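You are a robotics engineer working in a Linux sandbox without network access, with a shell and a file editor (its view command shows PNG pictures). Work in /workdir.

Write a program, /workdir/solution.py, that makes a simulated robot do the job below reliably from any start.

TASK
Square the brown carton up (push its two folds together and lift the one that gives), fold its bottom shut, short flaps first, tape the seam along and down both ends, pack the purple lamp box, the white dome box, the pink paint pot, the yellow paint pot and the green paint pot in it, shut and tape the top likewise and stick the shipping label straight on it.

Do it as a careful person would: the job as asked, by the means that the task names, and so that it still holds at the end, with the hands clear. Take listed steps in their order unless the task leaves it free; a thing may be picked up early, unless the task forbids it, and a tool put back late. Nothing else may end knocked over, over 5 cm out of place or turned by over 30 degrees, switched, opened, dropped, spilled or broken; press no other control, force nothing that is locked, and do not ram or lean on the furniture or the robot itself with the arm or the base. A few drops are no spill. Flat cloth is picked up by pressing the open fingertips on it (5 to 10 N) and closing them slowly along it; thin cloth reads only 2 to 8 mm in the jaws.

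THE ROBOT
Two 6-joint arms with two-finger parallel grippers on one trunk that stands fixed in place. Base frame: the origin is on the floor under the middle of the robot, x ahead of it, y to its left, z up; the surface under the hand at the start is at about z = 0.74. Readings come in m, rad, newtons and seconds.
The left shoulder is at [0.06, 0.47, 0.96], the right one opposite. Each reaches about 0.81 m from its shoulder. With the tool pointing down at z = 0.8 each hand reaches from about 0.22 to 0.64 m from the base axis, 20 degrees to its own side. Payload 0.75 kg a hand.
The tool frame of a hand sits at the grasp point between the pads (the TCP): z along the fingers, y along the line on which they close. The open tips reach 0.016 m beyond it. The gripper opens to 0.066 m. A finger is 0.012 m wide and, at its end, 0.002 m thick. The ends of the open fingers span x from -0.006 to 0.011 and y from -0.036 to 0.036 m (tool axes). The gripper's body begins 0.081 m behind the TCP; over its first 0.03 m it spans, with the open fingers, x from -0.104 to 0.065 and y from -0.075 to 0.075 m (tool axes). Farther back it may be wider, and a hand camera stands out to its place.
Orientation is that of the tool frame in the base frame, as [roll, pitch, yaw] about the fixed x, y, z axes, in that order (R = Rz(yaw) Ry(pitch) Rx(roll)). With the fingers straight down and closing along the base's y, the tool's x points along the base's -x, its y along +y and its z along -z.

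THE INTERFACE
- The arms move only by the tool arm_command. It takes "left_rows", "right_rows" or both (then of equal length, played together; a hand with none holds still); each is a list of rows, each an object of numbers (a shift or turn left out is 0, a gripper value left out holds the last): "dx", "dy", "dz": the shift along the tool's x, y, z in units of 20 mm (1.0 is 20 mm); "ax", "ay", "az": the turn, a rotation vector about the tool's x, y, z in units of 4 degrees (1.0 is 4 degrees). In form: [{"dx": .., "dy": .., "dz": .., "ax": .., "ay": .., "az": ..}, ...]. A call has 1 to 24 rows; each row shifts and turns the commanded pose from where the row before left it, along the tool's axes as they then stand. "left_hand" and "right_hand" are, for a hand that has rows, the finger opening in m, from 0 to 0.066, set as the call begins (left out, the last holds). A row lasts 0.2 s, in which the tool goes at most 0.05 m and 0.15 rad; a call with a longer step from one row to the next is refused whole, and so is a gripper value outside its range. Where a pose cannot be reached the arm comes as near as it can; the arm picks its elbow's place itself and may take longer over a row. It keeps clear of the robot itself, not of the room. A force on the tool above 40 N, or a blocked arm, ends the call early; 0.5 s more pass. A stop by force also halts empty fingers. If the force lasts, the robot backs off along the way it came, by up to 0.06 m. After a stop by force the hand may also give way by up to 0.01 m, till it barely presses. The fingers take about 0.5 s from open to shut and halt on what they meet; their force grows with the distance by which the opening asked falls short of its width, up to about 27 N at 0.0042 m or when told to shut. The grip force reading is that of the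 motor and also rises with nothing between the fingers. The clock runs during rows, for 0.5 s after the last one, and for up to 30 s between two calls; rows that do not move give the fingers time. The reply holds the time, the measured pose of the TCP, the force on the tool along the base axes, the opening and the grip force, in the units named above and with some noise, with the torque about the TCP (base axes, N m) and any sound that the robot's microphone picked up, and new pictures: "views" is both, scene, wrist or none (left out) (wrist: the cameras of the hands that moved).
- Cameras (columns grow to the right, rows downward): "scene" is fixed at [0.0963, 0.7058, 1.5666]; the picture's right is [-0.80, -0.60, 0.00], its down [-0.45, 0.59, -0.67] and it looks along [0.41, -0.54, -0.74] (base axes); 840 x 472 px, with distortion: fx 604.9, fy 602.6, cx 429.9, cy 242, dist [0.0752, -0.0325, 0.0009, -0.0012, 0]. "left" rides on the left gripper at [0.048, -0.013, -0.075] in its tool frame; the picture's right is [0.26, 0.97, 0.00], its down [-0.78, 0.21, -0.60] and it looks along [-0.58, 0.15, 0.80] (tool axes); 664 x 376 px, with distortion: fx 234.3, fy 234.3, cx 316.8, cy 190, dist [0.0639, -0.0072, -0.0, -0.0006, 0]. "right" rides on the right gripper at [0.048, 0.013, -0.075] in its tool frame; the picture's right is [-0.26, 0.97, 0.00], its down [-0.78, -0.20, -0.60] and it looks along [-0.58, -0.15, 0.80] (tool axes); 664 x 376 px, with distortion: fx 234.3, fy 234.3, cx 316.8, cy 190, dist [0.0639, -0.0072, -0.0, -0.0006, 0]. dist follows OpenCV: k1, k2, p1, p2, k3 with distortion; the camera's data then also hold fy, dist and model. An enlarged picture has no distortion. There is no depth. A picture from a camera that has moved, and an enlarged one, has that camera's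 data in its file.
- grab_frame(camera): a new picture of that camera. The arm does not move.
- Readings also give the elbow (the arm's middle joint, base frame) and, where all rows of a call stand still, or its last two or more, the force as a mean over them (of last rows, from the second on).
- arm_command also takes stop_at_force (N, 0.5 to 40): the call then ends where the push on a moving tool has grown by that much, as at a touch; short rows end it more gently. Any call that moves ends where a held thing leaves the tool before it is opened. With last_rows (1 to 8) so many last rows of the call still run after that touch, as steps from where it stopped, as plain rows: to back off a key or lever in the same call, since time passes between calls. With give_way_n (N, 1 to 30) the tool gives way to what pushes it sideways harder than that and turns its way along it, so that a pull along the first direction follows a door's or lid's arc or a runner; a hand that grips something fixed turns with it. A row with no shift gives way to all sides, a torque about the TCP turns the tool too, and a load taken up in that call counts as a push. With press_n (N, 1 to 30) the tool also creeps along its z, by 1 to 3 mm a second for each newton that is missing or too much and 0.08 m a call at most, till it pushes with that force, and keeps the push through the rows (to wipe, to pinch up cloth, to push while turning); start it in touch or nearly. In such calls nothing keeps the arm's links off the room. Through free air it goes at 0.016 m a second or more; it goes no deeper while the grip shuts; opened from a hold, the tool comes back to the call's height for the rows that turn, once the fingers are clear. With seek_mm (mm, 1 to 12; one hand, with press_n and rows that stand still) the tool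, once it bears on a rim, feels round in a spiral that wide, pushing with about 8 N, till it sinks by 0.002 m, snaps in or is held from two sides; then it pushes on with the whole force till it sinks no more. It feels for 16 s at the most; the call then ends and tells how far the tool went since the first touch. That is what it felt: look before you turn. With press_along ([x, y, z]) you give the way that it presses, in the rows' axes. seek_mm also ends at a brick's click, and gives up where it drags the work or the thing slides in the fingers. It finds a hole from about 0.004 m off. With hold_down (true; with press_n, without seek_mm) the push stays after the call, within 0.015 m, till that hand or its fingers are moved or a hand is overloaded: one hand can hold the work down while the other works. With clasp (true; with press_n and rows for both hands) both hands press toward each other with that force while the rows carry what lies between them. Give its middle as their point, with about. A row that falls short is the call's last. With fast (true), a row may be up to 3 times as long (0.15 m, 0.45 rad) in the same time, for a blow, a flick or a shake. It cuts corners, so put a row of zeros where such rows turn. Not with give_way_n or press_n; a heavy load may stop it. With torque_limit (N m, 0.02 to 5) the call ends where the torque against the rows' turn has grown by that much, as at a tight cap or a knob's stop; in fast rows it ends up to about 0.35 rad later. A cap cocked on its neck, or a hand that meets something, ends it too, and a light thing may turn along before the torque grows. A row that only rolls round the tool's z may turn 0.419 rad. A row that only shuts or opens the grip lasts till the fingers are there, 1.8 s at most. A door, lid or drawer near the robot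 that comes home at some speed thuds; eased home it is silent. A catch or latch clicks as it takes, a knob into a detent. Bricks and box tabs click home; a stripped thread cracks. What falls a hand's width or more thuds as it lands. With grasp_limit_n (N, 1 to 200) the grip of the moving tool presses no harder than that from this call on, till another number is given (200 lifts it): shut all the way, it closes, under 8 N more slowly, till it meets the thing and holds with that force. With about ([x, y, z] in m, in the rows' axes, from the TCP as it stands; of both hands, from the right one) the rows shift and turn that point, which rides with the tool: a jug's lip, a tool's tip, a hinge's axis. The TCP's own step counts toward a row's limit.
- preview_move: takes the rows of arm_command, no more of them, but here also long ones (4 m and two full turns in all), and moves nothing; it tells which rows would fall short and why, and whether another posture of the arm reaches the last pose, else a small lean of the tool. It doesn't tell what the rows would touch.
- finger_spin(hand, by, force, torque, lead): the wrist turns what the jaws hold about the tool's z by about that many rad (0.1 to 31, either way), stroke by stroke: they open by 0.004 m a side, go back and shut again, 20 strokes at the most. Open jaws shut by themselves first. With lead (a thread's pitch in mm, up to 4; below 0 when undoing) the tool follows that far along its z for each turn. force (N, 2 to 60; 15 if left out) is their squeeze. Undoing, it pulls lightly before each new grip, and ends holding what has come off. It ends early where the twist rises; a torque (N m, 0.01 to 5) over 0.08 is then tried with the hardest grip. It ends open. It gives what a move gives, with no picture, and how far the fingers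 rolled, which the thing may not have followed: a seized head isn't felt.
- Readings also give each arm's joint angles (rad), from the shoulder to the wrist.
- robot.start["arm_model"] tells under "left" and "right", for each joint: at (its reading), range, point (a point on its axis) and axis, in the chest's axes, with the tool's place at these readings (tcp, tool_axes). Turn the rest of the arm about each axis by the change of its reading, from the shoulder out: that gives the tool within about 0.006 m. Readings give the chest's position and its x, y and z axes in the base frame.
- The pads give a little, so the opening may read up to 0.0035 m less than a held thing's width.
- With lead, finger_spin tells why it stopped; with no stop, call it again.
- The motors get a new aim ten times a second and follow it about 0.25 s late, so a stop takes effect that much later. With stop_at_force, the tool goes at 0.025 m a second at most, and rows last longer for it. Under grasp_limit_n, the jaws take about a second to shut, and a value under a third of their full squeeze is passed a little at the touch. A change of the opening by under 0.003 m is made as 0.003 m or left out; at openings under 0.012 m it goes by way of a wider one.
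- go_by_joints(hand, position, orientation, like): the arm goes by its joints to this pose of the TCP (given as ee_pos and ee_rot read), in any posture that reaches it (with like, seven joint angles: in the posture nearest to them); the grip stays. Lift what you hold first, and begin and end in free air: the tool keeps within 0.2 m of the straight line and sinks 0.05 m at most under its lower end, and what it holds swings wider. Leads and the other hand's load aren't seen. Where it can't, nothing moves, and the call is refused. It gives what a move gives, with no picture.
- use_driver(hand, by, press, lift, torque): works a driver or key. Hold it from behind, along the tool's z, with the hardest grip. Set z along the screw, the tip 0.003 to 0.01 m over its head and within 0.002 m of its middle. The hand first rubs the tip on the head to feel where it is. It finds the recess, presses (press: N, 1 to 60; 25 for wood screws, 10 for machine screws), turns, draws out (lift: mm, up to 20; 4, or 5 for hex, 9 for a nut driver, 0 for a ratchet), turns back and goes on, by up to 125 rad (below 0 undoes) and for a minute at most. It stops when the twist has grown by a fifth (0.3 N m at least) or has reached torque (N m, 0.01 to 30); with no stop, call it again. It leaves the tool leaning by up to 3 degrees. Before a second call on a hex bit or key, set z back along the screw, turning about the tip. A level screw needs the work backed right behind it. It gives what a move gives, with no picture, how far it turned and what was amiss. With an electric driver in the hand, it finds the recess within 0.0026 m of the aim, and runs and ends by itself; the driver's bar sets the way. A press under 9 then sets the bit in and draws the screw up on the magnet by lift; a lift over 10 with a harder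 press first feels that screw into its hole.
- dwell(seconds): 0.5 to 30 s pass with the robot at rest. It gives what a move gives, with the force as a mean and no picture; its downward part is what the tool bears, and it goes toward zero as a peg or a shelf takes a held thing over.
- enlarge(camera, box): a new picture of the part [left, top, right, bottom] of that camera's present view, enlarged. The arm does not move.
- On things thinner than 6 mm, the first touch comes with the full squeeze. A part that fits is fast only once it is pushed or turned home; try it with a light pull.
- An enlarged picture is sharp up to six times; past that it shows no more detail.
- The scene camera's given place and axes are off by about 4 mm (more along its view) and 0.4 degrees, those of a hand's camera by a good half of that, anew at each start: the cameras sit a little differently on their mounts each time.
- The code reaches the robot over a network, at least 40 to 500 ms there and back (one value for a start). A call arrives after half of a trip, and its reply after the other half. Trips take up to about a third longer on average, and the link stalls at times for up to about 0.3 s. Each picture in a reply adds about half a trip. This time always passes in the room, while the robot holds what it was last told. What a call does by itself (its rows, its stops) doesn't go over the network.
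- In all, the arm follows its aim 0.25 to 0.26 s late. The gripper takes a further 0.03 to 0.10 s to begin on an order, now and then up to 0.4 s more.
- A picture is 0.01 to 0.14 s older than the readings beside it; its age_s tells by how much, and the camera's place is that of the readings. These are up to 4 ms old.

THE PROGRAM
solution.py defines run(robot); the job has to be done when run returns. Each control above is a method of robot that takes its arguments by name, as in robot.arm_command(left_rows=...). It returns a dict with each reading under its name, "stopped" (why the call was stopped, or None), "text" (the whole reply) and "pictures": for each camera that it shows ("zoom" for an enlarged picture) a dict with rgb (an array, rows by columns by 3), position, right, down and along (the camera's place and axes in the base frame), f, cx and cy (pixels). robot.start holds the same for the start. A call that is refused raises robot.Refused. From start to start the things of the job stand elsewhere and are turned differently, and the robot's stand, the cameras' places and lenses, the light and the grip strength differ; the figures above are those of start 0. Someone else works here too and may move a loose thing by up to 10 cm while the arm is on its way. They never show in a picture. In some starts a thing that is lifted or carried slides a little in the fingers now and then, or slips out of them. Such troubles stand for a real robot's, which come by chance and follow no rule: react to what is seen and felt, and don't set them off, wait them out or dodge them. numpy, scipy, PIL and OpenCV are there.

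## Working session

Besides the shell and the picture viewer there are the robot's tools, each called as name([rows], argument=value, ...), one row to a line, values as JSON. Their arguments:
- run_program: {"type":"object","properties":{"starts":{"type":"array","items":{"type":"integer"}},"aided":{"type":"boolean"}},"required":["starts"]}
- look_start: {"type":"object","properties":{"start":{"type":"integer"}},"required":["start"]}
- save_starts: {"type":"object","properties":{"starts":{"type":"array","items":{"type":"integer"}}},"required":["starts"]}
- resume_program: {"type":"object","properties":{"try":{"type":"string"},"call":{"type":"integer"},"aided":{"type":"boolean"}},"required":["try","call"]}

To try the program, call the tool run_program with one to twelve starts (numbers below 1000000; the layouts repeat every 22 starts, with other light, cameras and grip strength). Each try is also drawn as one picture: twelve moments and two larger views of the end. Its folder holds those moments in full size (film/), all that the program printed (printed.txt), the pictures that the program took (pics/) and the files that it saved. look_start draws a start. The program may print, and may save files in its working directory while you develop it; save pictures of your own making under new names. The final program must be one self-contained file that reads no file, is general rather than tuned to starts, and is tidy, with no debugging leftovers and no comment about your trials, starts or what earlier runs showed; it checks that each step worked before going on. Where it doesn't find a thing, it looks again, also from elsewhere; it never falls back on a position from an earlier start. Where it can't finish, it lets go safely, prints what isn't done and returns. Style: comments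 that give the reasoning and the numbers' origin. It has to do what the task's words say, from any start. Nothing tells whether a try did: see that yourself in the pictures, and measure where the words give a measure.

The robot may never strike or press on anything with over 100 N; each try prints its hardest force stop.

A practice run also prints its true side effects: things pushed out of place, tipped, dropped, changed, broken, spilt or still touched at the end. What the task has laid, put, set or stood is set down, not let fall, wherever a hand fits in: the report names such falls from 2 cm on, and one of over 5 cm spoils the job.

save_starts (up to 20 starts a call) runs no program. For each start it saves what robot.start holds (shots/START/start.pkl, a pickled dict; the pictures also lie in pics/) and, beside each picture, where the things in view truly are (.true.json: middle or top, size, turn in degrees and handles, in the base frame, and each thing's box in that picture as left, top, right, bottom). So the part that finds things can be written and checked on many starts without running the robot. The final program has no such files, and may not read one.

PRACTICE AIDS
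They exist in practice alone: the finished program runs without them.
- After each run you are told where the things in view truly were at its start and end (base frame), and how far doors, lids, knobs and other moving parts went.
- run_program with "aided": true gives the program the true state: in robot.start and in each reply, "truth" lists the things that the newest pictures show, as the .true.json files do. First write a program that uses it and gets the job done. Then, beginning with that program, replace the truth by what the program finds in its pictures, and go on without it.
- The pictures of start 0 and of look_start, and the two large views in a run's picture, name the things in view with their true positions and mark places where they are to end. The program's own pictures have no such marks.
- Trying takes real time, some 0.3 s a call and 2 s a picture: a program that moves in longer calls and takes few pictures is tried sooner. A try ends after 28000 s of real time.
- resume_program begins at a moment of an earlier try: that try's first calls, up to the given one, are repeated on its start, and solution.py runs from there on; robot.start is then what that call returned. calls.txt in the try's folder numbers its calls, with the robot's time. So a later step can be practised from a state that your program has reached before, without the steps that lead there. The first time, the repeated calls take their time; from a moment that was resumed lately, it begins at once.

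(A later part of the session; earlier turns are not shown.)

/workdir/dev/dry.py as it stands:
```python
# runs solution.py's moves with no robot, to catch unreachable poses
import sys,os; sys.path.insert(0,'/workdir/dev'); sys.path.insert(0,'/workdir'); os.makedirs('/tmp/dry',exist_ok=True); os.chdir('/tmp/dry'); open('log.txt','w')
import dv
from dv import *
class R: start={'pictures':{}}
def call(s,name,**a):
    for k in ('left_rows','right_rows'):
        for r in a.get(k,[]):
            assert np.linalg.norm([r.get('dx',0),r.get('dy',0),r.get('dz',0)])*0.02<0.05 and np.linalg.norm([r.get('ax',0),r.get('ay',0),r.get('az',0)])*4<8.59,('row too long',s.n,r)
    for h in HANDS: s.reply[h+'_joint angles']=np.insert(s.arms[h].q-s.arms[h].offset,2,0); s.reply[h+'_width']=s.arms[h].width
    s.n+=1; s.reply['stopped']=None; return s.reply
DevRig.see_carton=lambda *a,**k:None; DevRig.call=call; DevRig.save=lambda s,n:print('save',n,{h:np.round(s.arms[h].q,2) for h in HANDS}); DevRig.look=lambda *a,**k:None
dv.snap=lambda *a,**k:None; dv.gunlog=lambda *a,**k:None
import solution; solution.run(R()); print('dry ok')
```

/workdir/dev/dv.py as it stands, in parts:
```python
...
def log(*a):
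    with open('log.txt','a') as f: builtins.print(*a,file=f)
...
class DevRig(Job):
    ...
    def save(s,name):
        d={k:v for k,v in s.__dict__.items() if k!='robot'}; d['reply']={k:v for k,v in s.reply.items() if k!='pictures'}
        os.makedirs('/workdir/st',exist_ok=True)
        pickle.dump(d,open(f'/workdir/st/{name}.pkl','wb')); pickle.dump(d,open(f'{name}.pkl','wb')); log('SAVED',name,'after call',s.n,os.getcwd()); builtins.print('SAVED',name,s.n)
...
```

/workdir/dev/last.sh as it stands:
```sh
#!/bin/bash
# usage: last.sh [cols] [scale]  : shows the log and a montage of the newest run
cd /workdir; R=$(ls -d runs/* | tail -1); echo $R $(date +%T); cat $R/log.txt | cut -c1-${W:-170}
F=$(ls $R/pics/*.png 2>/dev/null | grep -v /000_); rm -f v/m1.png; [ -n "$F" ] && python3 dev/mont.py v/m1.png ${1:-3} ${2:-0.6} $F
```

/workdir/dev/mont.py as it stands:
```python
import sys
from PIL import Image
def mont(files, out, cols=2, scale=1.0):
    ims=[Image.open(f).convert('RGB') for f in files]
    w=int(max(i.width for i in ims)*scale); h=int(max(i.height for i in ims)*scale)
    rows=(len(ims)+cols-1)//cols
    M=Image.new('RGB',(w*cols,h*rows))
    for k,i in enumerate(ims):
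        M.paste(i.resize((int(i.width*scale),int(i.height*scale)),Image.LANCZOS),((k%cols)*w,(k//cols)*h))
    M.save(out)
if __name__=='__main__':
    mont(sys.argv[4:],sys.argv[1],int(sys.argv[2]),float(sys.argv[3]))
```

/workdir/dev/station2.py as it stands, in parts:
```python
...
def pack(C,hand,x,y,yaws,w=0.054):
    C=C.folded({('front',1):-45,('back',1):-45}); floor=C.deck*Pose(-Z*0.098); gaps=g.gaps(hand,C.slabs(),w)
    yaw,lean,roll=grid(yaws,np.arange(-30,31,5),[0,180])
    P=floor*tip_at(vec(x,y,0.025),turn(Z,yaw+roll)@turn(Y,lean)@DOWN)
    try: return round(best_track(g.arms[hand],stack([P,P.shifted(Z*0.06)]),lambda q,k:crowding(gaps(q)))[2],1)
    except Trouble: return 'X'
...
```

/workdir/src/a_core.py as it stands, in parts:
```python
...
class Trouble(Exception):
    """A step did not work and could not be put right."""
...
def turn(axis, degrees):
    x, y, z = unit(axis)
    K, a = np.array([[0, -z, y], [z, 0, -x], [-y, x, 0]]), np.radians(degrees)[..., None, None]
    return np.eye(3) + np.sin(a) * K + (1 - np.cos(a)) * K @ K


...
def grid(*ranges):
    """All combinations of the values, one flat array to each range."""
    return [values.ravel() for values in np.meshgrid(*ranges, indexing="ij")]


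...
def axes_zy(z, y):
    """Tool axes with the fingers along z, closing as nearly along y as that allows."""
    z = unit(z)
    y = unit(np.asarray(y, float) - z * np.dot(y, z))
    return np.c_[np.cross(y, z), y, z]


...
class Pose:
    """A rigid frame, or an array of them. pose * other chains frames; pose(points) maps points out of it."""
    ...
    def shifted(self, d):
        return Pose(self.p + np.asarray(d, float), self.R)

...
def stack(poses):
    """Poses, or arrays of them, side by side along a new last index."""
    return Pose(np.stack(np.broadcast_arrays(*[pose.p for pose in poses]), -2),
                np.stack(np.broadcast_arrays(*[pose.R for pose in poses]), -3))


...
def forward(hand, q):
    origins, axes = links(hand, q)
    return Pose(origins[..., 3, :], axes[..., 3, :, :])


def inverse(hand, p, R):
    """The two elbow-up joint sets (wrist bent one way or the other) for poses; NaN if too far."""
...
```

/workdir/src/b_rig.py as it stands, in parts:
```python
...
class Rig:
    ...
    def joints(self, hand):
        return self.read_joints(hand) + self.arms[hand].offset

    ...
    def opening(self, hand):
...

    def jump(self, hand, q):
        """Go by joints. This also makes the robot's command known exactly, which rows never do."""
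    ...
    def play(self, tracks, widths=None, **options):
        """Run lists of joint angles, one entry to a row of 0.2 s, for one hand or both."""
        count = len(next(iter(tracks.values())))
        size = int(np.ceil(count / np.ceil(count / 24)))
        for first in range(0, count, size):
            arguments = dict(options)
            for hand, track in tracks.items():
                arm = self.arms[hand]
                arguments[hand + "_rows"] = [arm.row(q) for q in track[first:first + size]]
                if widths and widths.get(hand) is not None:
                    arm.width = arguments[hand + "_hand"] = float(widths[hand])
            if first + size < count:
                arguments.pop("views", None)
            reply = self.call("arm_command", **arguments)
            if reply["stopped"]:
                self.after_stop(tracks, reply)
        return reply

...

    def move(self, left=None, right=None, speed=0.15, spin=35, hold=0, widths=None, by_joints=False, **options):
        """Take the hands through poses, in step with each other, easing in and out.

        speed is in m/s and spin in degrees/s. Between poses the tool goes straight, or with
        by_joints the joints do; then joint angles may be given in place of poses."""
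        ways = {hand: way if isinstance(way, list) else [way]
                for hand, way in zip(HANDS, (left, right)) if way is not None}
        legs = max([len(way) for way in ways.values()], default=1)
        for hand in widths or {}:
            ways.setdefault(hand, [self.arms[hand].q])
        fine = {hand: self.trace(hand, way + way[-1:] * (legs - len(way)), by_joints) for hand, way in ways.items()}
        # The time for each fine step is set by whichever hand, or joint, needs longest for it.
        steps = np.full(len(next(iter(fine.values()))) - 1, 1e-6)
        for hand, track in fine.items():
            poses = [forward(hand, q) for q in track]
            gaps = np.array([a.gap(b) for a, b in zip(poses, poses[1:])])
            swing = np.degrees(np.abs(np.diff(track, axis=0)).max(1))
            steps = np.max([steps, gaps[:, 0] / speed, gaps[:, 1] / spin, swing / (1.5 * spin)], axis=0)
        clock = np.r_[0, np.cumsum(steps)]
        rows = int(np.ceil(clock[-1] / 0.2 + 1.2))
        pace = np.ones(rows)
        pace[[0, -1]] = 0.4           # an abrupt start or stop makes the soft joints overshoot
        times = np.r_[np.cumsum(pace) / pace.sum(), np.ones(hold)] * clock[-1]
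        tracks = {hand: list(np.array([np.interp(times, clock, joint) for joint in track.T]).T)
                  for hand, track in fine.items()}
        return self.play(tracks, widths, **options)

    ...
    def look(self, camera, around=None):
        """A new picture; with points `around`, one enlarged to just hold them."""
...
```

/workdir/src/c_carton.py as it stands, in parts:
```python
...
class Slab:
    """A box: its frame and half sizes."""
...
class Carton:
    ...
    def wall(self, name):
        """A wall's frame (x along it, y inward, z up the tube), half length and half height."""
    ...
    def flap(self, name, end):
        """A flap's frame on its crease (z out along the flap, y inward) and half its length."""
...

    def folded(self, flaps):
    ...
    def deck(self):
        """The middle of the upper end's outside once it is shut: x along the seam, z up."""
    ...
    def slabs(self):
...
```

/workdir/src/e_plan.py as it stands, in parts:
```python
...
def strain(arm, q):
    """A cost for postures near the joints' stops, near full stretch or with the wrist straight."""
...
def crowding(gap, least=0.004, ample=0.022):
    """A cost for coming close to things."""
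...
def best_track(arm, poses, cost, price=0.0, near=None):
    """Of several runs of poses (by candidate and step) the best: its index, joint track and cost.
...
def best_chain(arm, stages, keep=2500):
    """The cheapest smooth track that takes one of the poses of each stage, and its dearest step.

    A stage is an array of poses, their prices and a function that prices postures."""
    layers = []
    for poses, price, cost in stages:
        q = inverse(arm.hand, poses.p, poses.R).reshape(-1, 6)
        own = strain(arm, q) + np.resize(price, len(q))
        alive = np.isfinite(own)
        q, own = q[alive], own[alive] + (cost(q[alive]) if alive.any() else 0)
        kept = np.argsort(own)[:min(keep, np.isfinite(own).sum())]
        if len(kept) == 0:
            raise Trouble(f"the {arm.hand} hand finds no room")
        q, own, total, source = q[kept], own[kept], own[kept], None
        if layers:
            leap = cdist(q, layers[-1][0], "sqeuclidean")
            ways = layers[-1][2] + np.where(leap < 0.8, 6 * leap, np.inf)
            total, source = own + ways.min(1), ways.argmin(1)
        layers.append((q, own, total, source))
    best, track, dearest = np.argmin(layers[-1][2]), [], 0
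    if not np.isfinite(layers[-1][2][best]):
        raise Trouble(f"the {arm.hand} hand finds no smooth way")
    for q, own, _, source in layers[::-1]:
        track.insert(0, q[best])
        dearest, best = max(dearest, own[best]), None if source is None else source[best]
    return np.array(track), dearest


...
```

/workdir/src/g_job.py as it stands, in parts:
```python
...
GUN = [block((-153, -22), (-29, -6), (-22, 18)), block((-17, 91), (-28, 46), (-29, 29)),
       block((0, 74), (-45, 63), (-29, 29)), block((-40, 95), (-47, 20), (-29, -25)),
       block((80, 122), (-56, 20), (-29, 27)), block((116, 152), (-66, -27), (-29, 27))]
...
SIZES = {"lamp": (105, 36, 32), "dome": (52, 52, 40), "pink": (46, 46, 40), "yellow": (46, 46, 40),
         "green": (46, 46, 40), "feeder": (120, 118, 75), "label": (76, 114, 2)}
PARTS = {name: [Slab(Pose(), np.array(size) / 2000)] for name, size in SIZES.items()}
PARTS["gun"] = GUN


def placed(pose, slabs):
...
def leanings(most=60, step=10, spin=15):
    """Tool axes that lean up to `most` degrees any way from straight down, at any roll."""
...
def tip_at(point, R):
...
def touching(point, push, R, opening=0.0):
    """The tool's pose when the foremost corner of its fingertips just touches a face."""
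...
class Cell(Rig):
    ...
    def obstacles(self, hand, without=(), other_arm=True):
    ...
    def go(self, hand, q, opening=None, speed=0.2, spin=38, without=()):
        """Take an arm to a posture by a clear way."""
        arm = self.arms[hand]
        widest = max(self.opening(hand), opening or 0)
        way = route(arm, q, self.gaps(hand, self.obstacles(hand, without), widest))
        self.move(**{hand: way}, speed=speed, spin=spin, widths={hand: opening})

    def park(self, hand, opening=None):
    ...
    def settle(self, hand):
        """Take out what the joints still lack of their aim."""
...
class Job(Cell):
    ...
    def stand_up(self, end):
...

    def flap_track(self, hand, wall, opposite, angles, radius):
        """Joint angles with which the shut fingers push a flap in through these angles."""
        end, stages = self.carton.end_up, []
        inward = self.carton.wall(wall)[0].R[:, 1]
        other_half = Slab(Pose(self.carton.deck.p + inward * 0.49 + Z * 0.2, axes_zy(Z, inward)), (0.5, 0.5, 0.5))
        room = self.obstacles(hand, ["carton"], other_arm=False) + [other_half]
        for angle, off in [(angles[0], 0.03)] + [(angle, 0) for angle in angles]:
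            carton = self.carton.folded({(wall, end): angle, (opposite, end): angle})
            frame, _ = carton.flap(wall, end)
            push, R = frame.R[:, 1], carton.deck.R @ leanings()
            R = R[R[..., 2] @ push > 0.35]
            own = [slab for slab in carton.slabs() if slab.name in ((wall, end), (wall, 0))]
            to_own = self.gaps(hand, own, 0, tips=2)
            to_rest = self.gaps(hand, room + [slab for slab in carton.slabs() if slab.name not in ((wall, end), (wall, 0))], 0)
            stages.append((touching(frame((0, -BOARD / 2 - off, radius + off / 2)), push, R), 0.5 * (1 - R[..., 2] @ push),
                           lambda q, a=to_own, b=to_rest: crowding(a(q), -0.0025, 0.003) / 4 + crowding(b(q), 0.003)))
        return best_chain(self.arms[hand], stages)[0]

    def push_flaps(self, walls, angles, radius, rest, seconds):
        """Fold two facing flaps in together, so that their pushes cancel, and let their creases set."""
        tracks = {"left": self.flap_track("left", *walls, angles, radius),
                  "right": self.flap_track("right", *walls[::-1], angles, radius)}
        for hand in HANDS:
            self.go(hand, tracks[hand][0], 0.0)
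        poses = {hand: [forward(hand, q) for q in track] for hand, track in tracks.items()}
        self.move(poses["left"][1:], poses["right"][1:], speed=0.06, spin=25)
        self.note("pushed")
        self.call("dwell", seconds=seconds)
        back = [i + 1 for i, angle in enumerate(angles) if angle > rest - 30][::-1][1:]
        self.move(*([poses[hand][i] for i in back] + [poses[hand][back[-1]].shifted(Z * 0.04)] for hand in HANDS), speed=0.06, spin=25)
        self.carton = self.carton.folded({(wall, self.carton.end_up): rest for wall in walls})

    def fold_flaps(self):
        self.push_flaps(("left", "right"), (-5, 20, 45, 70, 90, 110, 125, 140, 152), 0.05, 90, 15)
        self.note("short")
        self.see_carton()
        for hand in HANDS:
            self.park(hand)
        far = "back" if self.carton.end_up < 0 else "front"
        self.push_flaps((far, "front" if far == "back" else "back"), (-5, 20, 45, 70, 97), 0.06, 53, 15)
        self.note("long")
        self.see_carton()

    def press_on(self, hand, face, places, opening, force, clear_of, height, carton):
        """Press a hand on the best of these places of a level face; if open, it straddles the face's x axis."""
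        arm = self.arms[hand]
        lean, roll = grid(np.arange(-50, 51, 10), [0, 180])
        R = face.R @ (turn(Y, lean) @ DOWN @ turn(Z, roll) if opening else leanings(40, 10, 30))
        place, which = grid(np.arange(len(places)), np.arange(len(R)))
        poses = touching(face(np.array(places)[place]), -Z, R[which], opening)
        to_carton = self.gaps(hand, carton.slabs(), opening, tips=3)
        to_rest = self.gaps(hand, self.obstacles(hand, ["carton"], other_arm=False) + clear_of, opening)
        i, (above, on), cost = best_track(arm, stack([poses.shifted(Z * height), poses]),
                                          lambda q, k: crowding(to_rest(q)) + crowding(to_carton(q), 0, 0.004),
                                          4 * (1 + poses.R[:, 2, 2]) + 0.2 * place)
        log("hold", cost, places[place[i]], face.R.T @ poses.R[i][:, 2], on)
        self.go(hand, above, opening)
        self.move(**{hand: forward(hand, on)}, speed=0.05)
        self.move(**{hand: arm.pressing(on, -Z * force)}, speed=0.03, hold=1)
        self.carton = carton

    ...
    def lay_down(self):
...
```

```bash
cd /workdir && python3 - <<'E'
s=open('src/b_rig.py').read()
old=s[s.index('            if reply["stopped"]:'):s.index('    def move(self')]
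new='''            if reply["stopped"] or "out of reach" in reply["text"]:
                self.after_stop(tracks, reply)
        return reply

    def after_stop(self, hands, reply):
        for hand in hands:
            arm = self.arms[hand]
            arm.q, arm.trim = self.joints(hand), np.zeros(6)
            self.jump(hand, arm.q)
        raise Trouble(f"a move was stopped ({reply['stopped'] or 'out of reach'})")

    def travel(self, hand, way, **options):
        """Go through postures by the joints. Rows cannot pass a straight wrist, so go_by_joints does that part."""
        arm, plain = self.arms[hand], []
        for a, b in zip([arm.q] + way, way):
            q = np.linspace(a, b, 60)
            q = q[np.abs(q[:, 4] - arm.offset[4]) < 0.2]
            if len(q):
                self.move(**{hand: plain + [q[0]]}, **options)
                for between_ends in np.linspace(q[0], q[-1], int(np.abs(q[-1] - q[0]).max() / 0.8) + 2)[1:]:
                    self.jump(hand, between_ends)
                plain = []
            plain.append(b)
        self.move(**{hand: plain}, **options)

'''
s=s.replace(old,new); open('src/b_rig.py','w').write(s)
s=open('src/g_job.py').read()
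s=s.replace('self.move(**{hand: way}, speed=speed, spin=spin, widths={hand: opening})','self.travel(hand, way, speed=speed, spin=spin, widths={hand: opening})')
open('src/g_job.py','w').write(s)
s=open('src/e_plan.py').read()
s=s.replace('''np.where(leap < 0.8, 6 * leap, np.inf)''','''np.where((leap < 0.8) & (np.outer(q[:, 4], layers[-1][0][:, 4]) > 0), 6 * leap, np.inf)''')
open('src/e_plan.py','w').write(s)
s=open('dev/dry.py').read()
s=s.replace("s.reply['stopped']=None;","s.reply['stopped']=None; s.reply['text']='';")
open('dev/dry.py','w').write(s)
E
cat > solution.py <<'E'
import sys; sys.path.insert(0,'/workdir/dev')
from dv import *
def run(robot):
    g=DevRig(robot,'/workdir/runs/058_start11/taped.pkl')
    g.lay_down(); g.note('lying')
    for h in HANDS: g.park(h)
    g.note('parked'); g.look('scene'); g.see_carton(); g.save('lying')
    g.stand_up(1); g.note('stood'); 
    for h in HANDS: g.park(h)
    g.look('scene'); g.see_carton(); g.save('up')
E
time python3 dev/dry.py
```

```text
save lying {'left': array([ 0.17, -0.18,  1.77,  0.  ,  1.55,  0.17]), 'right': array([ 0.17, -0.18,  1.77,  0.  ,  1.55,  0.17])}
save up {'left': array([ 0.17, -0.18,  1.77,  0.  ,  1.55,  0.17]), 'right': array([ 0.17, -0.18,  1.77,  0.  ,  1.55,  0.17])}
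dry ok
real	0m13.610s
user	0m12.603s
sys	0m1.199s
```

resume_program(try="058_start11", call=138, aided=true)

```text
start 11: the program ran to its end; ended at 558 s after 38 calls; force stops 0; side effects: none; picture: runs/060_start11/film.png
truly, at the start (base frame, m): brown carton middle [0.48, 0.085, 0.742], turned -90.0 degrees; purple lamp box middle [0.445, -0.481, 0.756], turned 147.0 degrees; brown carton inside top [0.435, 0.085, 0.828], turned -90.0 degrees; white dome box middle [0.313, -0.424, 0.76], turned 169.0 degrees; pink paint pot middle [0.404, 0.252, 0.76], turned 4.0 degrees; yellow paint pot middle [0.43, 0.347, 0.76], turned -136.0 degrees; green paint pot middle [0.457, 0.494, 0.76], turned -67.0 degrees; shipping label middle [0.555, 0.34, 0.815], turned -90.0 degrees; brown carton back bottom flap middle [0.386, -0.085, 0.752], turned to 0.0 degrees (shut 90.0, open 0.0); brown carton left bottom flap middle [0.39, 0.12, 0.749], turned to 0.0 degrees (shut 90.0, open 0.0); label feeder middle [0.581, 0.34, 0.777], turned -90.0 degrees; brown carton right bottom flap middle [0.39, -0.12, 0.745], turned to -0.0 degrees (shut 90.0, open 0.0); brown carton left wall middle [0.48, 0.12, 0.749], turned to 2.0 degrees (shut 90.0, open 0.0); brown carton front bottom flap middle [0.386, 0.085, 0.742], turned to 0.0 degrees (shut 90.0, open 0.0); brown carton back wall middle [0.48, -0.085, 0.752], turned to 178.0 degrees (shut 90.0, open 0.0); brown carton right wall middle [0.48, -0.12, 0.745], turned to 2.0 degrees (shut 90.0, open 0.0)
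truly, at the end (base frame, m): brown carton middle [0.441, 0.069, 0.792], turned -40.0 degrees; purple lamp box middle [0.445, -0.481, 0.756], turned 147.0 degrees; white dome box middle [0.313, -0.424, 0.76], turned 169.0 degrees; pink paint pot middle [0.404, 0.252, 0.76], turned 4.0 degrees; yellow paint pot middle [0.43, 0.347, 0.76], turned -136.0 degrees; green paint pot middle [0.457, 0.494, 0.76], turned -67.0 degrees; shipping label middle [0.555, 0.34, 0.815], turned -90.0 degrees; label feeder middle [0.581, 0.34, 0.777], turned -90.0 degrees; red tape gun middle [0.56, -0.338, 0.769], turned 1.0 degrees; brown carton left top flap middle [0.295, 0.078, 0.882], turned to 1.9 degrees (shut 90.0, open 0.0); brown carton back top flap middle [0.334, -0.068, 0.886], turned to -0.8 degrees (shut 90.0, open 0.0); brown carton front top flap middle [0.44, 0.069, 0.886], turned to 1.2 degrees (shut 90.0, open 0.0); brown carton right top flap middle [0.481, -0.077, 0.882], turned to -0.0 degrees (shut 90.0, open 0.0); brown carton left wall middle [0.294, 0.079, 0.792], turned to 87.9 degrees (shut 90.0, open 0.0); brown carton back wall middle [0.334, -0.068, 0.792], turned to 92.1 degrees (shut 90.0, open 0.0)
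truly, parts that move: brown carton back bottom flap turns from 90 (shut) to 0 (open) degrees: 0 at the start, 0 to 90.3 on the way, 90 at the end; brown carton left bottom flap turns from 90 (shut) to 0 (open) degrees: 0 at the start, 0 to 90 on the way, 89.9 at the end; brown carton right bottom flap turns from 90 (shut) to 0 (open) degrees: -0 at the start, -0 to 90.2 on the way, 89.9 at the end; brown carton left wall turns from 90 (shut) to 0 (open) degrees: 2 at the start, 2 to 87.9 on the way, 87.9 at the end; brown carton front bottom flap turns from 90 (shut) to 0 (open) degrees: 0 at the start, 0 to 90.2 on the way, 90.1 at the end; brown carton back wall turns from 90 (shut) to 0 (open) degrees: 178 at the start, 92.1 to 178 on the way, 92.1 at the end; brown carton right wall turns from 90 (shut) to 0 (open) degrees: 2 at the start, 2 to 87.9 on the way, 87.9 at the end; brown carton right top flap turns from 90 (shut) to 0 (open) degrees: -0 at the start, -0 to -0 on the way, -0 at the end
SAVED lying 166
SAVED up 176
```

```bash
cd /workdir && W=200 dev/last.sh 2 0.6 | sed 's/ q=.*//' | grep -v '^ \[' | grep -v '^  turn\|^lay' | tail -24
```

```text
[parked] n=165 t=534.2
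   l p=[0.358 0.421 1.06 ] e=[-2  1  0] a=[0.1 0.2 0.2] F=[ 4 -2  0] w=0.0123 eq=[-0.  -0.2  0.3 -0.   0.1  0.1]
   r p=[ 0.357 -0.42   1.059] e=[-3  0 -1] a=[ 0.5  0.8 -0.4] F=[6 1 2] w=0.0 eq=[-0.3 -0.   0.2  0.6  0.6  0.1]
   CARTON  n=165: c=[0.469, -0.019, 0.742] yaw=-27.0 tilt=0 Bb=90 Rb=90 Bt=-1 Lt=2 Bw=92
   truth carton [ 0.4714 -0.0203  0.8283] x [-0.891  0.454  0.001] z [0.454 0.891 0.002] 87.9
SAVED lying after call 166 /workdir/runs/060_start11
[pinched] n=169 t=542.2
   l p=[0.527 0.089 0.916] e=[ 0 -2 -1] a=[-0.1  0.4  0. ] F=[-6  3  3] w=0.0024 eq=[ 0.2  0.2 -0.2  0.2 -0.1  0.3]
   r p=[ 0.356 -0.421  1.059] e=[-4 -1 -1] a=[ 0.6  0.9 -0.3] F=[2 1 0] w=0.0 eq=[-0.6 -0.3  0.5  0.8  0.6 -0.3]
   CARTON  n=169: c=[0.469, -0.019, 0.742] yaw=-27.0 tilt=0 Bb=90 Lb=90 Bt=-0 Ft=1 Lt=2 Rt=-0 Bw=92 Lw=88 Rw=88
[turned] n=170 t=547.3
   l p=[ 0.33  -0.066  0.936] e=[-3  1 -1] a=[ 0.1  0.1 -0.1] F=[-3  9 -4] w=0.0024 eq=[ 0.2 -0.4  0.9 -0.  -0.3  0.2]
   r p=[ 0.356 -0.421  1.059] e=[-4 -1 -1] a=[ 0.6  0.9 -0.3] F=[2 0 0] w=0.0 eq=[-0.6 -0.3  0.6  0.8  0.6 -0.3]
   CARTON  n=170: c=[0.44, 0.07, 0.806] yaw=-40.0 tilt=88 Bb=90 Lb=90 Bt=-2 Ft=1 Lt=2 Rt=-0 Bw=92 Lw=88 Rw=88
[down] n=171 t=548.9
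   l p=[ 0.329 -0.068  0.919] e=[-3 -1  3] a=[-0.3  0.1 -0.1] F=[0 0 4] w=0.0024 eq=[ 0.3 -0.4  0.2  0.1  0.1  0.2]
   r p=[ 0.355 -0.421  1.059] e=[-5 -1 -1] a=[ 0.6  1.  -0.3] F=[2 0 0] w=0.0 eq=[-0.6 -0.3  0.6  0.8  0.7 -0.3]
   CARTON  n=171: c=[0.441, 0.069, 0.794] yaw=-40.0 tilt=90 Bb=90 Lb=90 Bt=-1 Ft=1 Lt=2 Rt=-0 Bw=92 Lw=88 Rw=88
[stood] n=173 t=552.6
   l p=[ 0.309 -0.051  0.964] e=[-2  0 -1] a=[ 0.2  0.1 -0. ] F=[ 3 -7  0] w=0.0403 eq=[ 0.2  0.1 -0.   0.   0.2  0.1]
   r p=[ 0.355 -0.421  1.059] e=[-5 -1 -1] a=[ 0.6  0.9 -0.3] F=[2 1 0] w=0.0 eq=[-0.6 -0.4  0.6  0.8  0.7 -0.3]
   CARTON  n=173: c=[0.441, 0.069, 0.792] yaw=-40.0 tilt=90 Bb=90 Lb=90 Bt=-1 Ft=1 Lt=2 Rt=-0 Bw=92 Lw=88 Rw=88
   truth carton [0.3875 0.0007 0.7922] x [-0.767  0.642 -0.001] z [-0.     0.001  1.   ] 87.9
SAVED up after call 176 /workdir/runs/060_start11
```

View /workdir/v/m1.png

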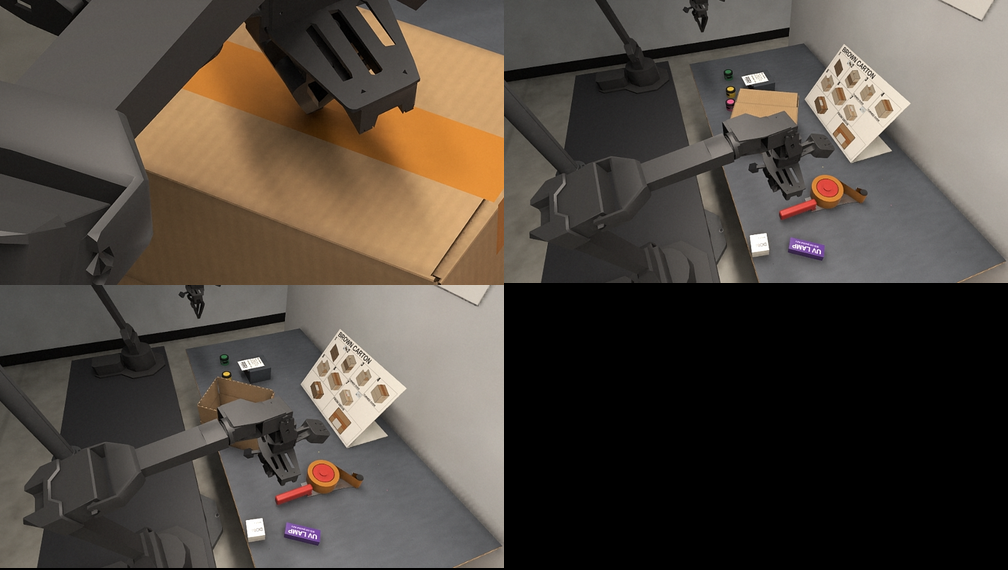

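```bash
cd /workdir
python3 - <<'E'
s=open('src/g_job.py').read()
old=s[s.index('    def flap_track'):s.index('    def fold_flaps')]
new='''    def flap_track(self, hand, wall, opposite, angles, radius):
        """Joint angles with which the shut fingers push a flap through these angles."""
        end, sense, stages = self.carton.end_up, np.sign(angles[-1] - angles[0]), []
        inward = self.carton.wall(wall)[0].R[:, 1]
        other_half = Slab(Pose(self.carton.deck.p + inward * 0.49 + Z * 0.2, axes_zy(Z, inward)), (0.5, 0.5, 0.5))
        room = self.obstacles(hand, ["carton"], other_arm=False) + [other_half]
        entry = [(angles[0], 0.03, 0.015)] if sense > 0 else [(angles[0], 0.018, 0.05), (angles[0], 0.018, 0)]
        for angle, off, up in entry + [(angle, 0, 0) for angle in angles]:
            carton = self.carton.folded({(wall, end): angle, (opposite, end): angle})
            frame, _ = carton.flap(wall, end)
            # Where the tips cannot get at the flap's face, the fingers' flank may push its edge.
            flank = angle < -10 if sense > 0 else angle > -40
            push, R = sense * frame.R[:, 1], carton.deck.R @ leanings()
            R = R[R[..., 2] @ push > (-0.3 if flank else 0.35)]
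            own = [slab for slab in carton.slabs() if slab.name in ((wall, end), (wall, 0))]
            to_own = self.gaps(hand, own, 0, tips=2)
            to_rest = self.gaps(hand, room + [slab for slab in carton.slabs() if slab.name not in ((wall, end), (wall, 0))], 0)
            least = 0.004 if off else -0.014 if flank else -0.0025
            stages.append((touching(frame((0, -sense * (BOARD / 2 + off), radius + up)), push, R), 0.5 * (1 - R[..., 2] @ push),
                           lambda q, a=to_own, b=to_rest, least=least:
                           crowding(a(q), least, max(least, -0.003) + 0.006) / 4 + crowding(b(q), 0.003)))
        track, cost = best_chain(self.arms[hand], stages)
        log("flap", hand, wall, round(cost, 2), [np.round(self.carton.deck.R.T @ forward(hand, q).R[:, 2], 1).tolist() for q in track])
        return track

    def push_flaps(self, walls, angles, radius, rest, seconds):
        """Fold two facing flaps together, so that their pushes cancel, and let their creases set."""
        tracks = {"left": self.flap_track("left", *walls, angles, radius),
                  "right": self.flap_track("right", *walls[::-1], angles, radius)}
        for hand in HANDS:
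            self.go(hand, tracks[hand][0], 0.0)
        poses = {hand: [forward(hand, q) for q in track] for hand, track in tracks.items()}
        self.move(poses["left"][1:], poses["right"][1:], speed=0.06, spin=25)
        self.note("pushed")
        self.call("dwell", seconds=seconds)
        # The hands go back the same way until the flaps have left them, and then up.
        sense = np.sign(angles[-1] - angles[0])
        back = [i - len(angles) for i, angle in enumerate(angles) if sense * (angle - rest) > -30][::-1][1:]
        self.move(*([poses[hand][i] for i in back] + [poses[hand][back[-1]].shifted(Z * 0.04)] for hand in HANDS), speed=0.06, spin=25)
        self.carton = self.carton.folded({(wall, self.carton.end_up): rest for wall in walls})

    def facing(self, walls):
        """Two facing walls, that on the left hand's side first."""
        return sorted(walls, key=lambda name: -self.carton.wall(name)[0].p[1])

    def splay(self):
        self.push_flaps(self.facing(("front", "back")), (0, -20, -40, -60, -78), 0.062, -46, 15)

'''
s=s.replace(old,new)
old=s[s.index('    def fold_flaps'):s.index('    def press_on')]
new='''    def fold_flaps(self):
        self.push_flaps(self.facing(("left", "right")), (-5, 20, 45, 70, 90, 110, 125, 140, 152), 0.05, 90, 15)
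        self.note("short")
        self.see_carton()
        for hand in HANDS:
            self.park(hand)
        splayed = min(self.carton.flaps[wall, self.carton.end_up] for wall in ("front", "back"))
        self.push_flaps(self.facing(("front", "back")), (*np.arange(splayed - 5, -14, 15), -5, 20, 45, 70, 97), 0.06, 53, 15)
        self.note("long")
        self.see_carton()

'''
s=s.replace(old,new)
s+='''
    def plan_carry(self, name, goals, price=0.0):
        """The best hand and grip to move a thing to one of these poses: cost, hand, grip and both tracks."""
        width, height = np.array(SIZES[name][1:]) / 1000
        spins = Pose(R=turn(Z, np.arange(0, 360, SYMMETRY[name])))
        which, spin = grid(np.arange(len(goals.p)), np.arange(len(spins.p)))
        picks, places, found = self.things[name] * spins, goals[which] * spins[spin], []
        for hand in HANDS:
            arm, others = self.arms[hand], self.obstacles(hand, [name], other_arm=False)
            empty = self.gaps(hand, others, OPEN, tips=1)
            fingers, body = (self.gaps(hand, others, width + 0.008, tips=tips) for tips in (0, len(FINGER)))
            for lean in range(-40, 41, 10):
                grip = tip_at(Z * (height / 2 - 0.015), turn(Y, lean) @ DOWN)
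                take, put = picks * grip, places * grip
                try:
                    _, pick, one = best_track(arm, stack([take.shifted(Z * 0.06), take]), lambda q, k: crowding(empty(q), 0.002, 0.015))
                    _, place, two = best_track(arm, stack([put.shifted(Z * up) for up in (0.13, 0.06, 0)]),
                                               lambda q, k: crowding(fingers(q), -0.001, 0.004) / 4 + crowding(body(q), 0.003, 0.018),
                                               np.resize(price, len(goals.p))[which])
                    found.append((one + two + (lean / 30) ** 2, hand, grip, pick, place))
                    log("  carry", name, hand, lean, round(one, 2), round(two, 2))
                except Trouble:
                    pass
        if not found:
            raise Trouble(f"neither hand can move the {name}")
        return min(found, key=lambda f: f[0])

    def carry(self, name, goals, price=0.0):
        cost, hand, grip, pick, place = self.plan_carry(name, goals, price)
        arm, width = self.arms[hand], SIZES[name][1] / 1000
        self.go(hand, pick[0], OPEN)
        self.move(**{hand: forward(hand, pick[1])}, speed=0.08)
        self.settle(hand)
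        self.grip(hand, 0.0)
        self.note("gripped " + name)
        self.things.pop(name)
        arm.load, arm.weight = placed(grip.inv(), PARTS[name]), (0.6, TIP)
        self.move(**{hand: forward(hand, pick[0])}, speed=0.1)
        self.go(hand, place[0])
        goal = forward(hand, place[-1])
        self.move(**{hand: goal.shifted(Z * 0.045)}, speed=0.1)
        self.settle(hand)
        self.move(**{hand: goal.shifted(Z * 0.001)}, speed=0.05)
        self.note("placed")
        arm.load, arm.weight = [], (0.0, TIP)
        self.grip(hand, self.opening(hand) + 0.009)
        self.move(**{hand: forward(hand, place[0])}, speed=0.1)
        self.things[name] = goal * grip.inv()
        return hand

    def slot(self, name, x, y, yaws=(0,)):
        """Poses of a thing on the carton's floor."""
        return self.carton.deck * Pose((x, y, 2 * BOARD - 2 * DECK + SIZES[name][2] / 2000), turn(Z, np.array(yaws)))

    def nudge(self, name, start, push, way):
        """Push a thing along with the shut fingers, from a point of its side."""
        found = []
        for hand in HANDS:
            R = self.carton.deck.R @ leanings(50, 10, 15)
            poses = touching(start, push, R[R[..., 2] @ push > 0.25])
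            gaps = self.gaps(hand, self.obstacles(hand, [name], other_arm=False), 0)
            before = poses.shifted(-push * 0.012)
            steps = [before.shifted(Z * 0.12), before.shifted(Z * 0.06), before, poses.shifted(push * way)]
            try:
                found.append((*best_track(self.arms[hand], stack(steps), lambda q, k: crowding(gaps(q), 0.002, 0.012))[::-1], hand))
            except Trouble:
                pass
        cost, track, _, hand = min(found, key=lambda f: f[0])
        log("nudge", hand, cost, self.carton.deck.R.T @ forward(hand, track[0]).R)
        self.park(HANDS[hand == "left"])
        self.go(hand, track[0], 0.0)
        poses = [forward(hand, q) for q in track]
        self.move(**{hand: poses[2]}, speed=0.1)
        self.move(**{hand: poses[3]}, speed=0.04)
        self.move(**{hand: [poses[2], poses[0]]}, speed=0.1)
        self.things[name] = self.things[name].shifted(push * way)
'''
s=s.replace('PARTS["gun"] = GUN\n','PARTS["gun"] = GUN\nSYMMETRY = {"lamp": 180, "dome": 90, "pink": 10, "yellow": 10, "green": 10}\n')
open('src/g_job.py','w').write(s)
E
cat > solution.py <<'E'
import sys; sys.path.insert(0,'/workdir/dev')
from dv import *
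def run(robot):
    g=DevRig(robot,'/workdir/runs/060_start11/up.pkl')
    g.splay(); g.note('splayed')
    for h in HANDS: g.park(h)
    g.look('scene'); g.see_carton(); g.save('splayed')
    h=g.carry('lamp',g.slot('lamp',-0.03,0,(90,)))
    d=g.carton.deck; g.nudge('lamp',d((-0.012,0,-0.082)),-d.R[:,0],0.07); g.note('nudged'); g.look('right'); g.see_carton(); g.save('lamp')
    for name,x,y in (('dome',-0.024,0.048),('pink',0.024,0.006),('yellow',-0.024,-0.022),('green',0.024,-0.05)):
        if name=='pink': g.park('right')
        yaws=np.arange(-20,21,10) if name=='dome' else np.array([0])
        h=g.carry(name,g.slot(name,x,y,yaws),(yaws/20)**2); g.look(h); g.see_carton()
        log({k:np.round(g.carton.deck.inv()(p.p)*1000).tolist() for k,p in g.things.items() if k in SYMMETRY})
    g.park('left'); g.save('packed')
E
time python3 dev/dry.py; cut -c1-220 /tmp/dry/log.txt | grep -v '^   [lrC]' 
```

```text
Traceback (most recent call last):
  File "/workdir/dev/dry.py", line 14, in <module>
    import solution; solution.run(R()); print('dry ok')
                     ~~~~~~~~~~~~^^^^^
  File "/workdir/solution.py", line 5, in run
    g.splay(); g.note('splayed')
    ~~~~~~~^^
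  File "/workdir/src/g_job.py", line 224, in splay
    self.push_flaps(self.facing(("front", "back")), (0, -20, -40, -60, -78), 0.062, -46, 15)
    ~~~~~~~~~~~~~~~^^^^^^^^^^^^^^^^^^^^^^^^^^^^^^^^^^^^^^^^^^^^^^^^^^^^^^^^^^^^^^^^^^^^^^^^^
  File "/workdir/src/g_job.py", line 205, in push_flaps
    tracks = {"left": self.flap_track("left", *walls, angles, radius),
                      ~~~~~~~~~~~~~~~^^^^^^^^^^^^^^^^^^^^^^^^^^^^^^^^
  File "/workdir/src/g_job.py", line 199, in flap_track
    track, cost = best_chain(self.arms[hand], stages)
                  ~~~~~~~~~~^^^^^^^^^^^^^^^^^^^^^^^^^
  File "/workdir/src/e_plan.py", line 136, in best_chain
    raise Trouble(f"the {arm.hand} hand finds no room")
dv.Trouble: the left hand finds no room

real	0m1.631s
user	0m1.237s
sys	0m0.590s
```

```bash
cd /workdir && cat > /tmp/dbg.py <<'E'
import sys; sys.path.insert(0,'/workdir/dev')
import dv
from dv import *
class R: start={'pictures':{}}
g=DevRig(R(),'/workdir/runs/060_start11/up.pkl')
print(g.carton.flaps, g.facing(("front","back")), g.carton.end_up)
def bc(arm,stages,keep=2500):
    for poses,price,cost in stages:
        q = inverse(arm.hand, poses.p, poses.R).reshape(-1, 6); own=strain(arm,q); al=np.isfinite(own); c=cost(q[al])
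        print(len(q),al.sum(),np.isfinite(c).sum(),np.min(c+own[al]))
    return np.array([arm.q]),0
dv.best_chain=bc
for h,w in (('left',g.facing(("front","back"))),('right',g.facing(("front","back"))[::-1])):
    g.flap_track(h,*w,(0,-20,-40,-60,-78),0.062)
E
cd /tmp/dry && python3 /tmp/dbg.py
```

```text
{('front', -1): 90.0, ('front', 1): 1.2, ('left', -1): 90.0, ('left', 1): 1.9, ('back', -1): 90.0, ('back', 1): -0.8, ('right', -1): 90.0, ('right', 1): -0.0} ['front', 'back'] 1
3648 1458 61 0.3916609701327104
3648 1602 0 inf
3648 1675 194 1.3542270807223704
4608 2226 790 0.22281853709226968
3360 1579 337 0.0
4416 2160 907 0.0
5376 2746 1489 0.0
3648 1291 90 0.2970826182424109
3648 1506 0 inf
3648 1662 350 1.4408077419646148
4608 2691 1398 0.2860593200766424
3360 1723 672 0.0
4416 2933 1649 0.0
5376 3926 2537 0.0
```

```bash
cd /workdir && sed -i 's/least = 0.004 if off else -0.014 if flank else -0.0025/least = (0.004 if up else -0.002) if off else -0.016 if flank else -0.0025/' src/g_job.py && time python3 dev/dry.py; cut -c1-220 /tmp/dry/log.txt | grep -v '^   [lrC]' 
```

```text
save splayed {'left': array([ 0.17, -0.18,  1.77,  0.  ,  1.55,  0.17]), 'right': array([ 0.17, -0.18,  1.77,  0.  ,  1.55,  0.17])}
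flap left front 5.03 [[-0.2, 0.2, -1.0], [-0.2, 0.2, -1.0], [-0.2, 0.2, -1.0], [-0.2, 0.0, -1.0], [-0.2, 0.0, -1.0], [-0.2, -0.0, -1.0], [-0.2, 0.0, -1.0]]
flap right back 7.25 [[-0.7, -0.3, -0.6], [-0.3, -0.2, -0.9], [-0.3, -0.2, -0.9], [-0.2, -0.0, -1.0], [-0.2, 0.2, -1.0], [-0.2, 0.2, -1.0], [-0.2, 0.2, -1.0]]
[pushed] n=180 t=557.6
[splayed] n=182 t=557.6
  carry lamp right -10 0.0 1.68
[gripped lamp] n=188 t=557.6
[placed] n=193 t=557.6Traceback (most recent call last):
  File "/workdir/dev/dry.py", line 14, in <module>
    import solution; solution.run(R()); print('dry ok')
                     ~~~~~~~~~~~~^^^^^
  File "/workdir/solution.py", line 9, in run
    d=g.carton.deck; g.nudge('lamp',d((-0.012,0,-0.082)),-d.R[:,0],0.07); g.note('nudged'); g.look('right'); g.see_carton(); g.save('lamp')
                     ~~~~~~~^^^^^^^^^^^^^^^^^^^^^^^^^^^^^^^^^^^^^^^^^^^^
  File "/workdir/src/g_job.py", line 426, in nudge
    cost, track, _, hand = min(found, key=lambda f: f[0])
                           ~~~^^^^^^^^^^^^^^^^^^^^^^^^^^^
ValueError: min() iterable argument is empty

real	0m6.641s
user	0m4.442s
sys	0m2.386s
```

```bash
cd /workdir && cat > /tmp/dbg.py <<'E'
import sys; sys.path.insert(0,'/workdir/dev')
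import dv
from dv import *
class R: start={'pictures':{}}
g=DevRig(R(),'/workdir/runs/060_start11/up.pkl')
def best(name,hand,x,y):
    width,height=np.array(SIZES[name][1:])/1000
    arm=g.arms[hand]; others=g.obstacles(hand,[name],other_arm=False); body=g.gaps(hand,others,width+0.008)
    lean,spin=grid(np.arange(-40,41,5),np.arange(0,360,10))
    put=g.slot(name,x,y,(0,))[0]*Pose(R=turn(Z,spin))*tip_at(Z*(height/2-0.013),turn(Y,lean)@DOWN)
    P=stack([put.shifted(Z*u) for u in (0.13,0.06,0)]); q=inverse(hand,P.p,P.R).reshape(-1,3,6)
    ok=np.nonzero(strain(arm,q).max(1)<1.5)[0]
    gap=np.min([body(q[ok,k]) for k in range(3)],0); i=ok[gap.argmax()]%len(lean)
    return f'{gap.max()*1000:3.0f}({spin[i]:3d},{lean[i]:3d})'
for sp,sh in ((-46,0),(-55,0),(-46,-40)):
    g.carton=g.carton.folded({('front',1):sp,('back',1):sp,('left',1):sh,('right',1):sh})
    for name,hand in (('pink','left'),('dome','right')):
        print(sp,sh,name,hand)
        for y in (-0.05,-0.035,-0.018,0.018,0.035,0.05): print('  y',y,*[best(name,hand,x,y) for x in (-0.026,0,0.026)])
E
cd /tmp/dry && python3 /tmp/dbg.py
```

```text
-46 0 pink left
  y -0.05  17(250,-30)  25(270,-20)  22(280,-30)
  y -0.035  18(240,-25)  25(260,-20)  21(290,-20)
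  y -0.018  19(230,-20)  21(270,-10)  19(300,-10)
  y 0.018  21(120,-15)  23( 90,-15)  21( 60,-15)
  y 0.035  21(110,-20)  25( 90,-20)  21( 70,-20)
  y 0.05  22(100,-30)  24( 90,-20)  22( 80,-30)
-46 0 dome right
  y -0.05  22(260,-30)  25(270,-20)  22(280,-30)
  y -0.035  20(250,-20)  25(260,-20)  20(290,-20)
  y -0.018  21(240,-15)  23(270,-15)  21(300,-15)
  y 0.018  15(270,  0)  15(270,  0)  15(270,  0)
  y 0.035  13(270,  5)  13(270,  5)  13(270,  5)
  y 0.05  11(270, 10)  11(270, 10)  11(270, 10)
-55 0 pink left
  y -0.05  17(250,-30)  25(270,-20)  20(280,-30)
  y -0.035  18(240,-25)  25(270,-15)  21(290,-20)
  y -0.018  19(230,-20)  26(270,-10)  19(300,-10)
  y 0.018  21(120,-15)  26(110,-10)  21( 60,-15)
  y 0.035  21(110,-20)  25( 90,-15)  21( 70,-20)
  y 0.05  21(100,-35)  25( 90,-20)  21( 80,-35)
-55 0 dome right
  y -0.05  21(260,-35)  25(270,-20)  21(280,-35)
  y -0.035  20(250,-20)  25(270,-15)  20(290,-20)
  y -0.018  21(240,-15)  26(290,-10)  21(300,-15)
  y 0.018  16(110, -5)  16( 70, -5)  16( 70, -5)
  y 0.035  15(270,  5)  19( 80,-10)  16( 80,-10)
  y 0.05  14(270, 10)  14(270, 10)  14(270, 10)
-46 -40 pink left
  y -0.05  18(250,-35)  25(270,-20)  22(280,-30)
  y -0.035  18(240,-25)  25(260,-20)  25(280,-20)
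  y -0.018  19(230,-20)  21(270,-10)  20(280,-15)
  y 0.018  21(120,-15)  23( 90,-15)  21( 60,-15)
  y 0.035  25(100,-20)  25( 90,-20)  25( 80,-20)
  y 0.05  22(100,-30)  24( 90,-20)  22( 80,-30)
-46 -40 dome right
  y -0.05  22(260,-30)  25(270,-20)  22(280,-30)
  y -0.035  25(260,-20)  25(260,-20)  25(280,-20)
  y -0.018  21(240,-15)  23(270,-15)  21(300,-15)
  y 0.018  15(270,  0)  15(270,  0)  15(270,  0)
  y 0.035  13(270,  5)  13(270,  5)  13(270,  5)
  y 0.05  11(270, 10)  11(270, 10)  11(270, 10)
```

```bash
cd /workdir && python3 - <<'E'
s=open('src/g_job.py').read()
s=s.replace('''        other_half = Slab(Pose(self.carton.deck.p + inward * 0.49 + Z * 0.2, axes_zy(Z, inward)), (0.5, 0.5, 0.5))
        room = self.obstacles(hand, ["carton"], other_arm=False) + [other_half]
''','''        other_half = Slab(Pose(self.carton.deck.p + inward * 0.5 + Z * 0.2, axes_zy(Z, inward)), (0.5, 0.5, 0.5))
        room, to_other = self.obstacles(hand, ["carton"], other_arm=False), self.gaps(hand, [other_half], 0)
''')
s=s.replace('''/ 4 + crowding(b(q), 0.003)))
        track, cost''','''/ 4 + crowding(b(q), 0.003)
                           + crowding(to_other(q), 0.008, 0.016)))
        track, cost''')
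s=s.replace('''PARTS["gun"] = GUN
''','''PARTS["gun"] = GUN
PARTS.update({pot: [Slab(Pose(R=turn(Z, a)), (0.023, 0.0095, 0.02)) for a in (0, 45, 90, 135)] for pot in ("pink", "yellow", "green")})
''')
s=s.replace('''    def plan_carry(self, name, goals, price=0.0):''','''    def plan_carry(self, name, goals, price, aside):''')
s=s.replace('''stack([put.shifted(Z * up) for up in (0.13, 0.06, 0)]),''','''stack([put.shifted(aside + Z * up) for up in (0.13, 0.06, 0)] + [put]),''')
s=s.replace('crowding(fingers(q), -0.001, 0.004) / 4','crowding(fingers(q), -0.005, 0.004) / 3')
s=s.replace('''    def carry(self, name, goals, price=0.0):
        cost, hand, grip, pick, place = self.plan_carry(name, goals, price)''','''    def carry(self, name, goals, price=0.0, aside=np.zeros(3)):
        cost, hand, grip, pick, place = self.plan_carry(name, goals, price, aside)''')
s=s.replace('''        self.move(**{hand: goal.shifted(Z * 0.045)}, speed=0.1)
        self.settle(hand)
        self.move(**{hand: goal.shifted(Z * 0.001)}, speed=0.05)
''','''        self.move(**{hand: goal.shifted(aside + Z * 0.05)}, speed=0.1)
        self.settle(hand)
        self.move(**{hand: [goal.shifted(aside + Z * 0.007), goal.shifted(Z * 0.005), goal]}, speed=0.04)
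''')
s=s.replace('''        self.move(**{hand: forward(hand, place[0])}, speed=0.1)
        self.things[name]''','''        self.move(**{hand: [goal.shifted(Z * 0.05), forward(hand, place[0])]}, speed=0.1)
        self.things[name]''')
s=s[:s.index('    def slot(')]+'''    def pack(self, name):
        x, y, z, yaws = SLOTS[name]
        deck, yaws = self.carton.deck, np.array(yaws)
        goals = deck * Pose((x, y, z + 2 * BOARD - 2 * DECK + SIZES[name][2] / 2000), turn(Z, yaws))
        return self.carry(name, goals, ((yaws - yaws.mean()) / 10) ** 2, deck.R @ vec(np.sign(x) * 0.01, -0.08 * y * (abs(y) > 0.04) + 0.004 * (0 < abs(y) < 0.04), 0))
'''
s=s.replace('SYMMETRY =','''SLOTS = {"dome": (-0.02, -0.053, 0, (-10, 0, 10)), "pink": (0.023, -0.004, 0, (0,)), "yellow": (-0.023, 0.025, 0, (0,)),
         "green": (0.023, 0.054, 0, (0,)), "lamp": (0, 0, 0.04, (80, 90, 100))}
SYMMETRY =''')
open('src/g_job.py','w').write(s)
E
cat > solution.py <<'E'
import sys; sys.path.insert(0,'/workdir/dev')
from dv import *
def run(robot):
    g=DevRig(robot,'/workdir/runs/060_start11/up.pkl')
    g.splay(); g.note('splayed')
    for h in HANDS: g.park(h)
    g.look('scene'); g.see_carton(); g.save('splayed')
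    for name in SLOTS:
        h=g.pack(name); g.look(h); g.see_carton()
        log({k:np.round(g.carton.deck.inv()(p.p)*1000).tolist() for k,p in g.things.items() if k in SYMMETRY})
        if name in('dome','green','lamp'): g.park(h)
    g.save('packed')
E
time python3 dev/dry.py; cut -c1-220 /tmp/dry/log.txt | grep -v '^   [lrC]' 
```

```text
save splayed {'left': array([ 0.17, -0.18,  1.77,  0.  ,  1.55,  0.17]), 'right': array([ 0.17, -0.18,  1.77,  0.  ,  1.55,  0.17])}
save packed {'left': array([ 0.17, -0.18,  1.77,  0.  ,  1.55,  0.17]), 'right': array([ 0.17, -0.18,  1.77,  0.  ,  1.55,  0.17])}
dry ok
flap left front 1.05 [[-0.2, 0.2, -1.0], [-0.2, 0.2, -1.0], [-0.2, -0.0, -1.0], [-0.2, -0.2, -1.0], [-0.2, -0.2, -1.0], [-0.2, -0.2, -1.0], [-0.2, -0.2, -1.0]]
flap right back 1.55 [[-0.3, -0.2, -0.9], [-0.2, -0.2, -1.0], [-0.2, -0.0, -1.0], [-0.2, -0.0, -1.0], [-0.2, 0.2, -1.0], [-0.2, 0.2, -1.0], [-0.2, 0.2, -1.0]]
[pushed] n=180 t=557.6
[splayed] n=182 t=557.6
  carry dome right -40 0.0 1.67
  carry dome right -30 0.0 1.1
  carry dome right -20 0.0 1.89
  carry dome right 10 0.0 8.88
[gripped dome] n=188 t=557.6
[placed] n=192 t=557.6
{'lamp': [-353.0, 333.0, -90.0], 'pink': [149.0, -203.0, -85.0], 'yellow': [190.0, -293.0, -85.0], 'green': [263.0, -423.0, -85.0], 'dome': [-20.0, -53.0, -78.0]}
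  carry pink left -10 0.0 3.33
  carry pink left 0 0.06 0.34
  carry pink left 10 0.0 7.45
[gripped pink] n=198 t=557.6
[placed] n=202 t=557.6
{'lamp': [-353.0, 333.0, -90.0], 'yellow': [190.0, -293.0, -85.0], 'green': [263.0, -423.0, -85.0], 'dome': [-20.0, -53.0, -78.0], 'pink': [23.0, -4.0, -78.0]}
  carry yellow left -30 0.0 1.46
  carry yellow left -20 0.0 0.38
  carry yellow left 10 0.0 3.53
[gripped yellow] n=207 t=557.6
[placed] n=211 t=557.6
{'lamp': [-353.0, 333.0, -90.0], 'green': [263.0, -423.0, -85.0], 'dome': [-20.0, -53.0, -78.0], 'pink': [23.0, -4.0, -78.0], 'yellow': [-23.0, 25.0, -78.0]}
  carry green left -30 0.0 2.38
  carry green left -20 0.0 1.33
  carry green left 10 0.0 7.12
[gripped green] n=216 t=557.6
[placed] n=220 t=557.6
{'lamp': [-353.0, 333.0, -90.0], 'dome': [-20.0, -53.0, -78.0], 'pink': [23.0, -4.0, -78.0], 'yellow': [-23.0, 25.0, -78.0], 'green': [23.0, 54.0, -78.0]}
  carry lamp right -20 0.05 0.41
  carry lamp right -10 0.0 0.3
  carry lamp right 0 0.0 2.7
[gripped lamp] n=226 t=557.6
[placed] n=230 t=557.6
{'dome': [-20.0, -53.0, -78.0], 'pink': [23.0, -4.0, -78.0], 'yellow': [-23.0, 25.0, -78.0], 'green': [23.0, 54.0, -78.0], 'lamp': [-0.0, -0.0, -42.0]}
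real	0m10.643s
user	0m7.358s
sys	0m3.482s
```

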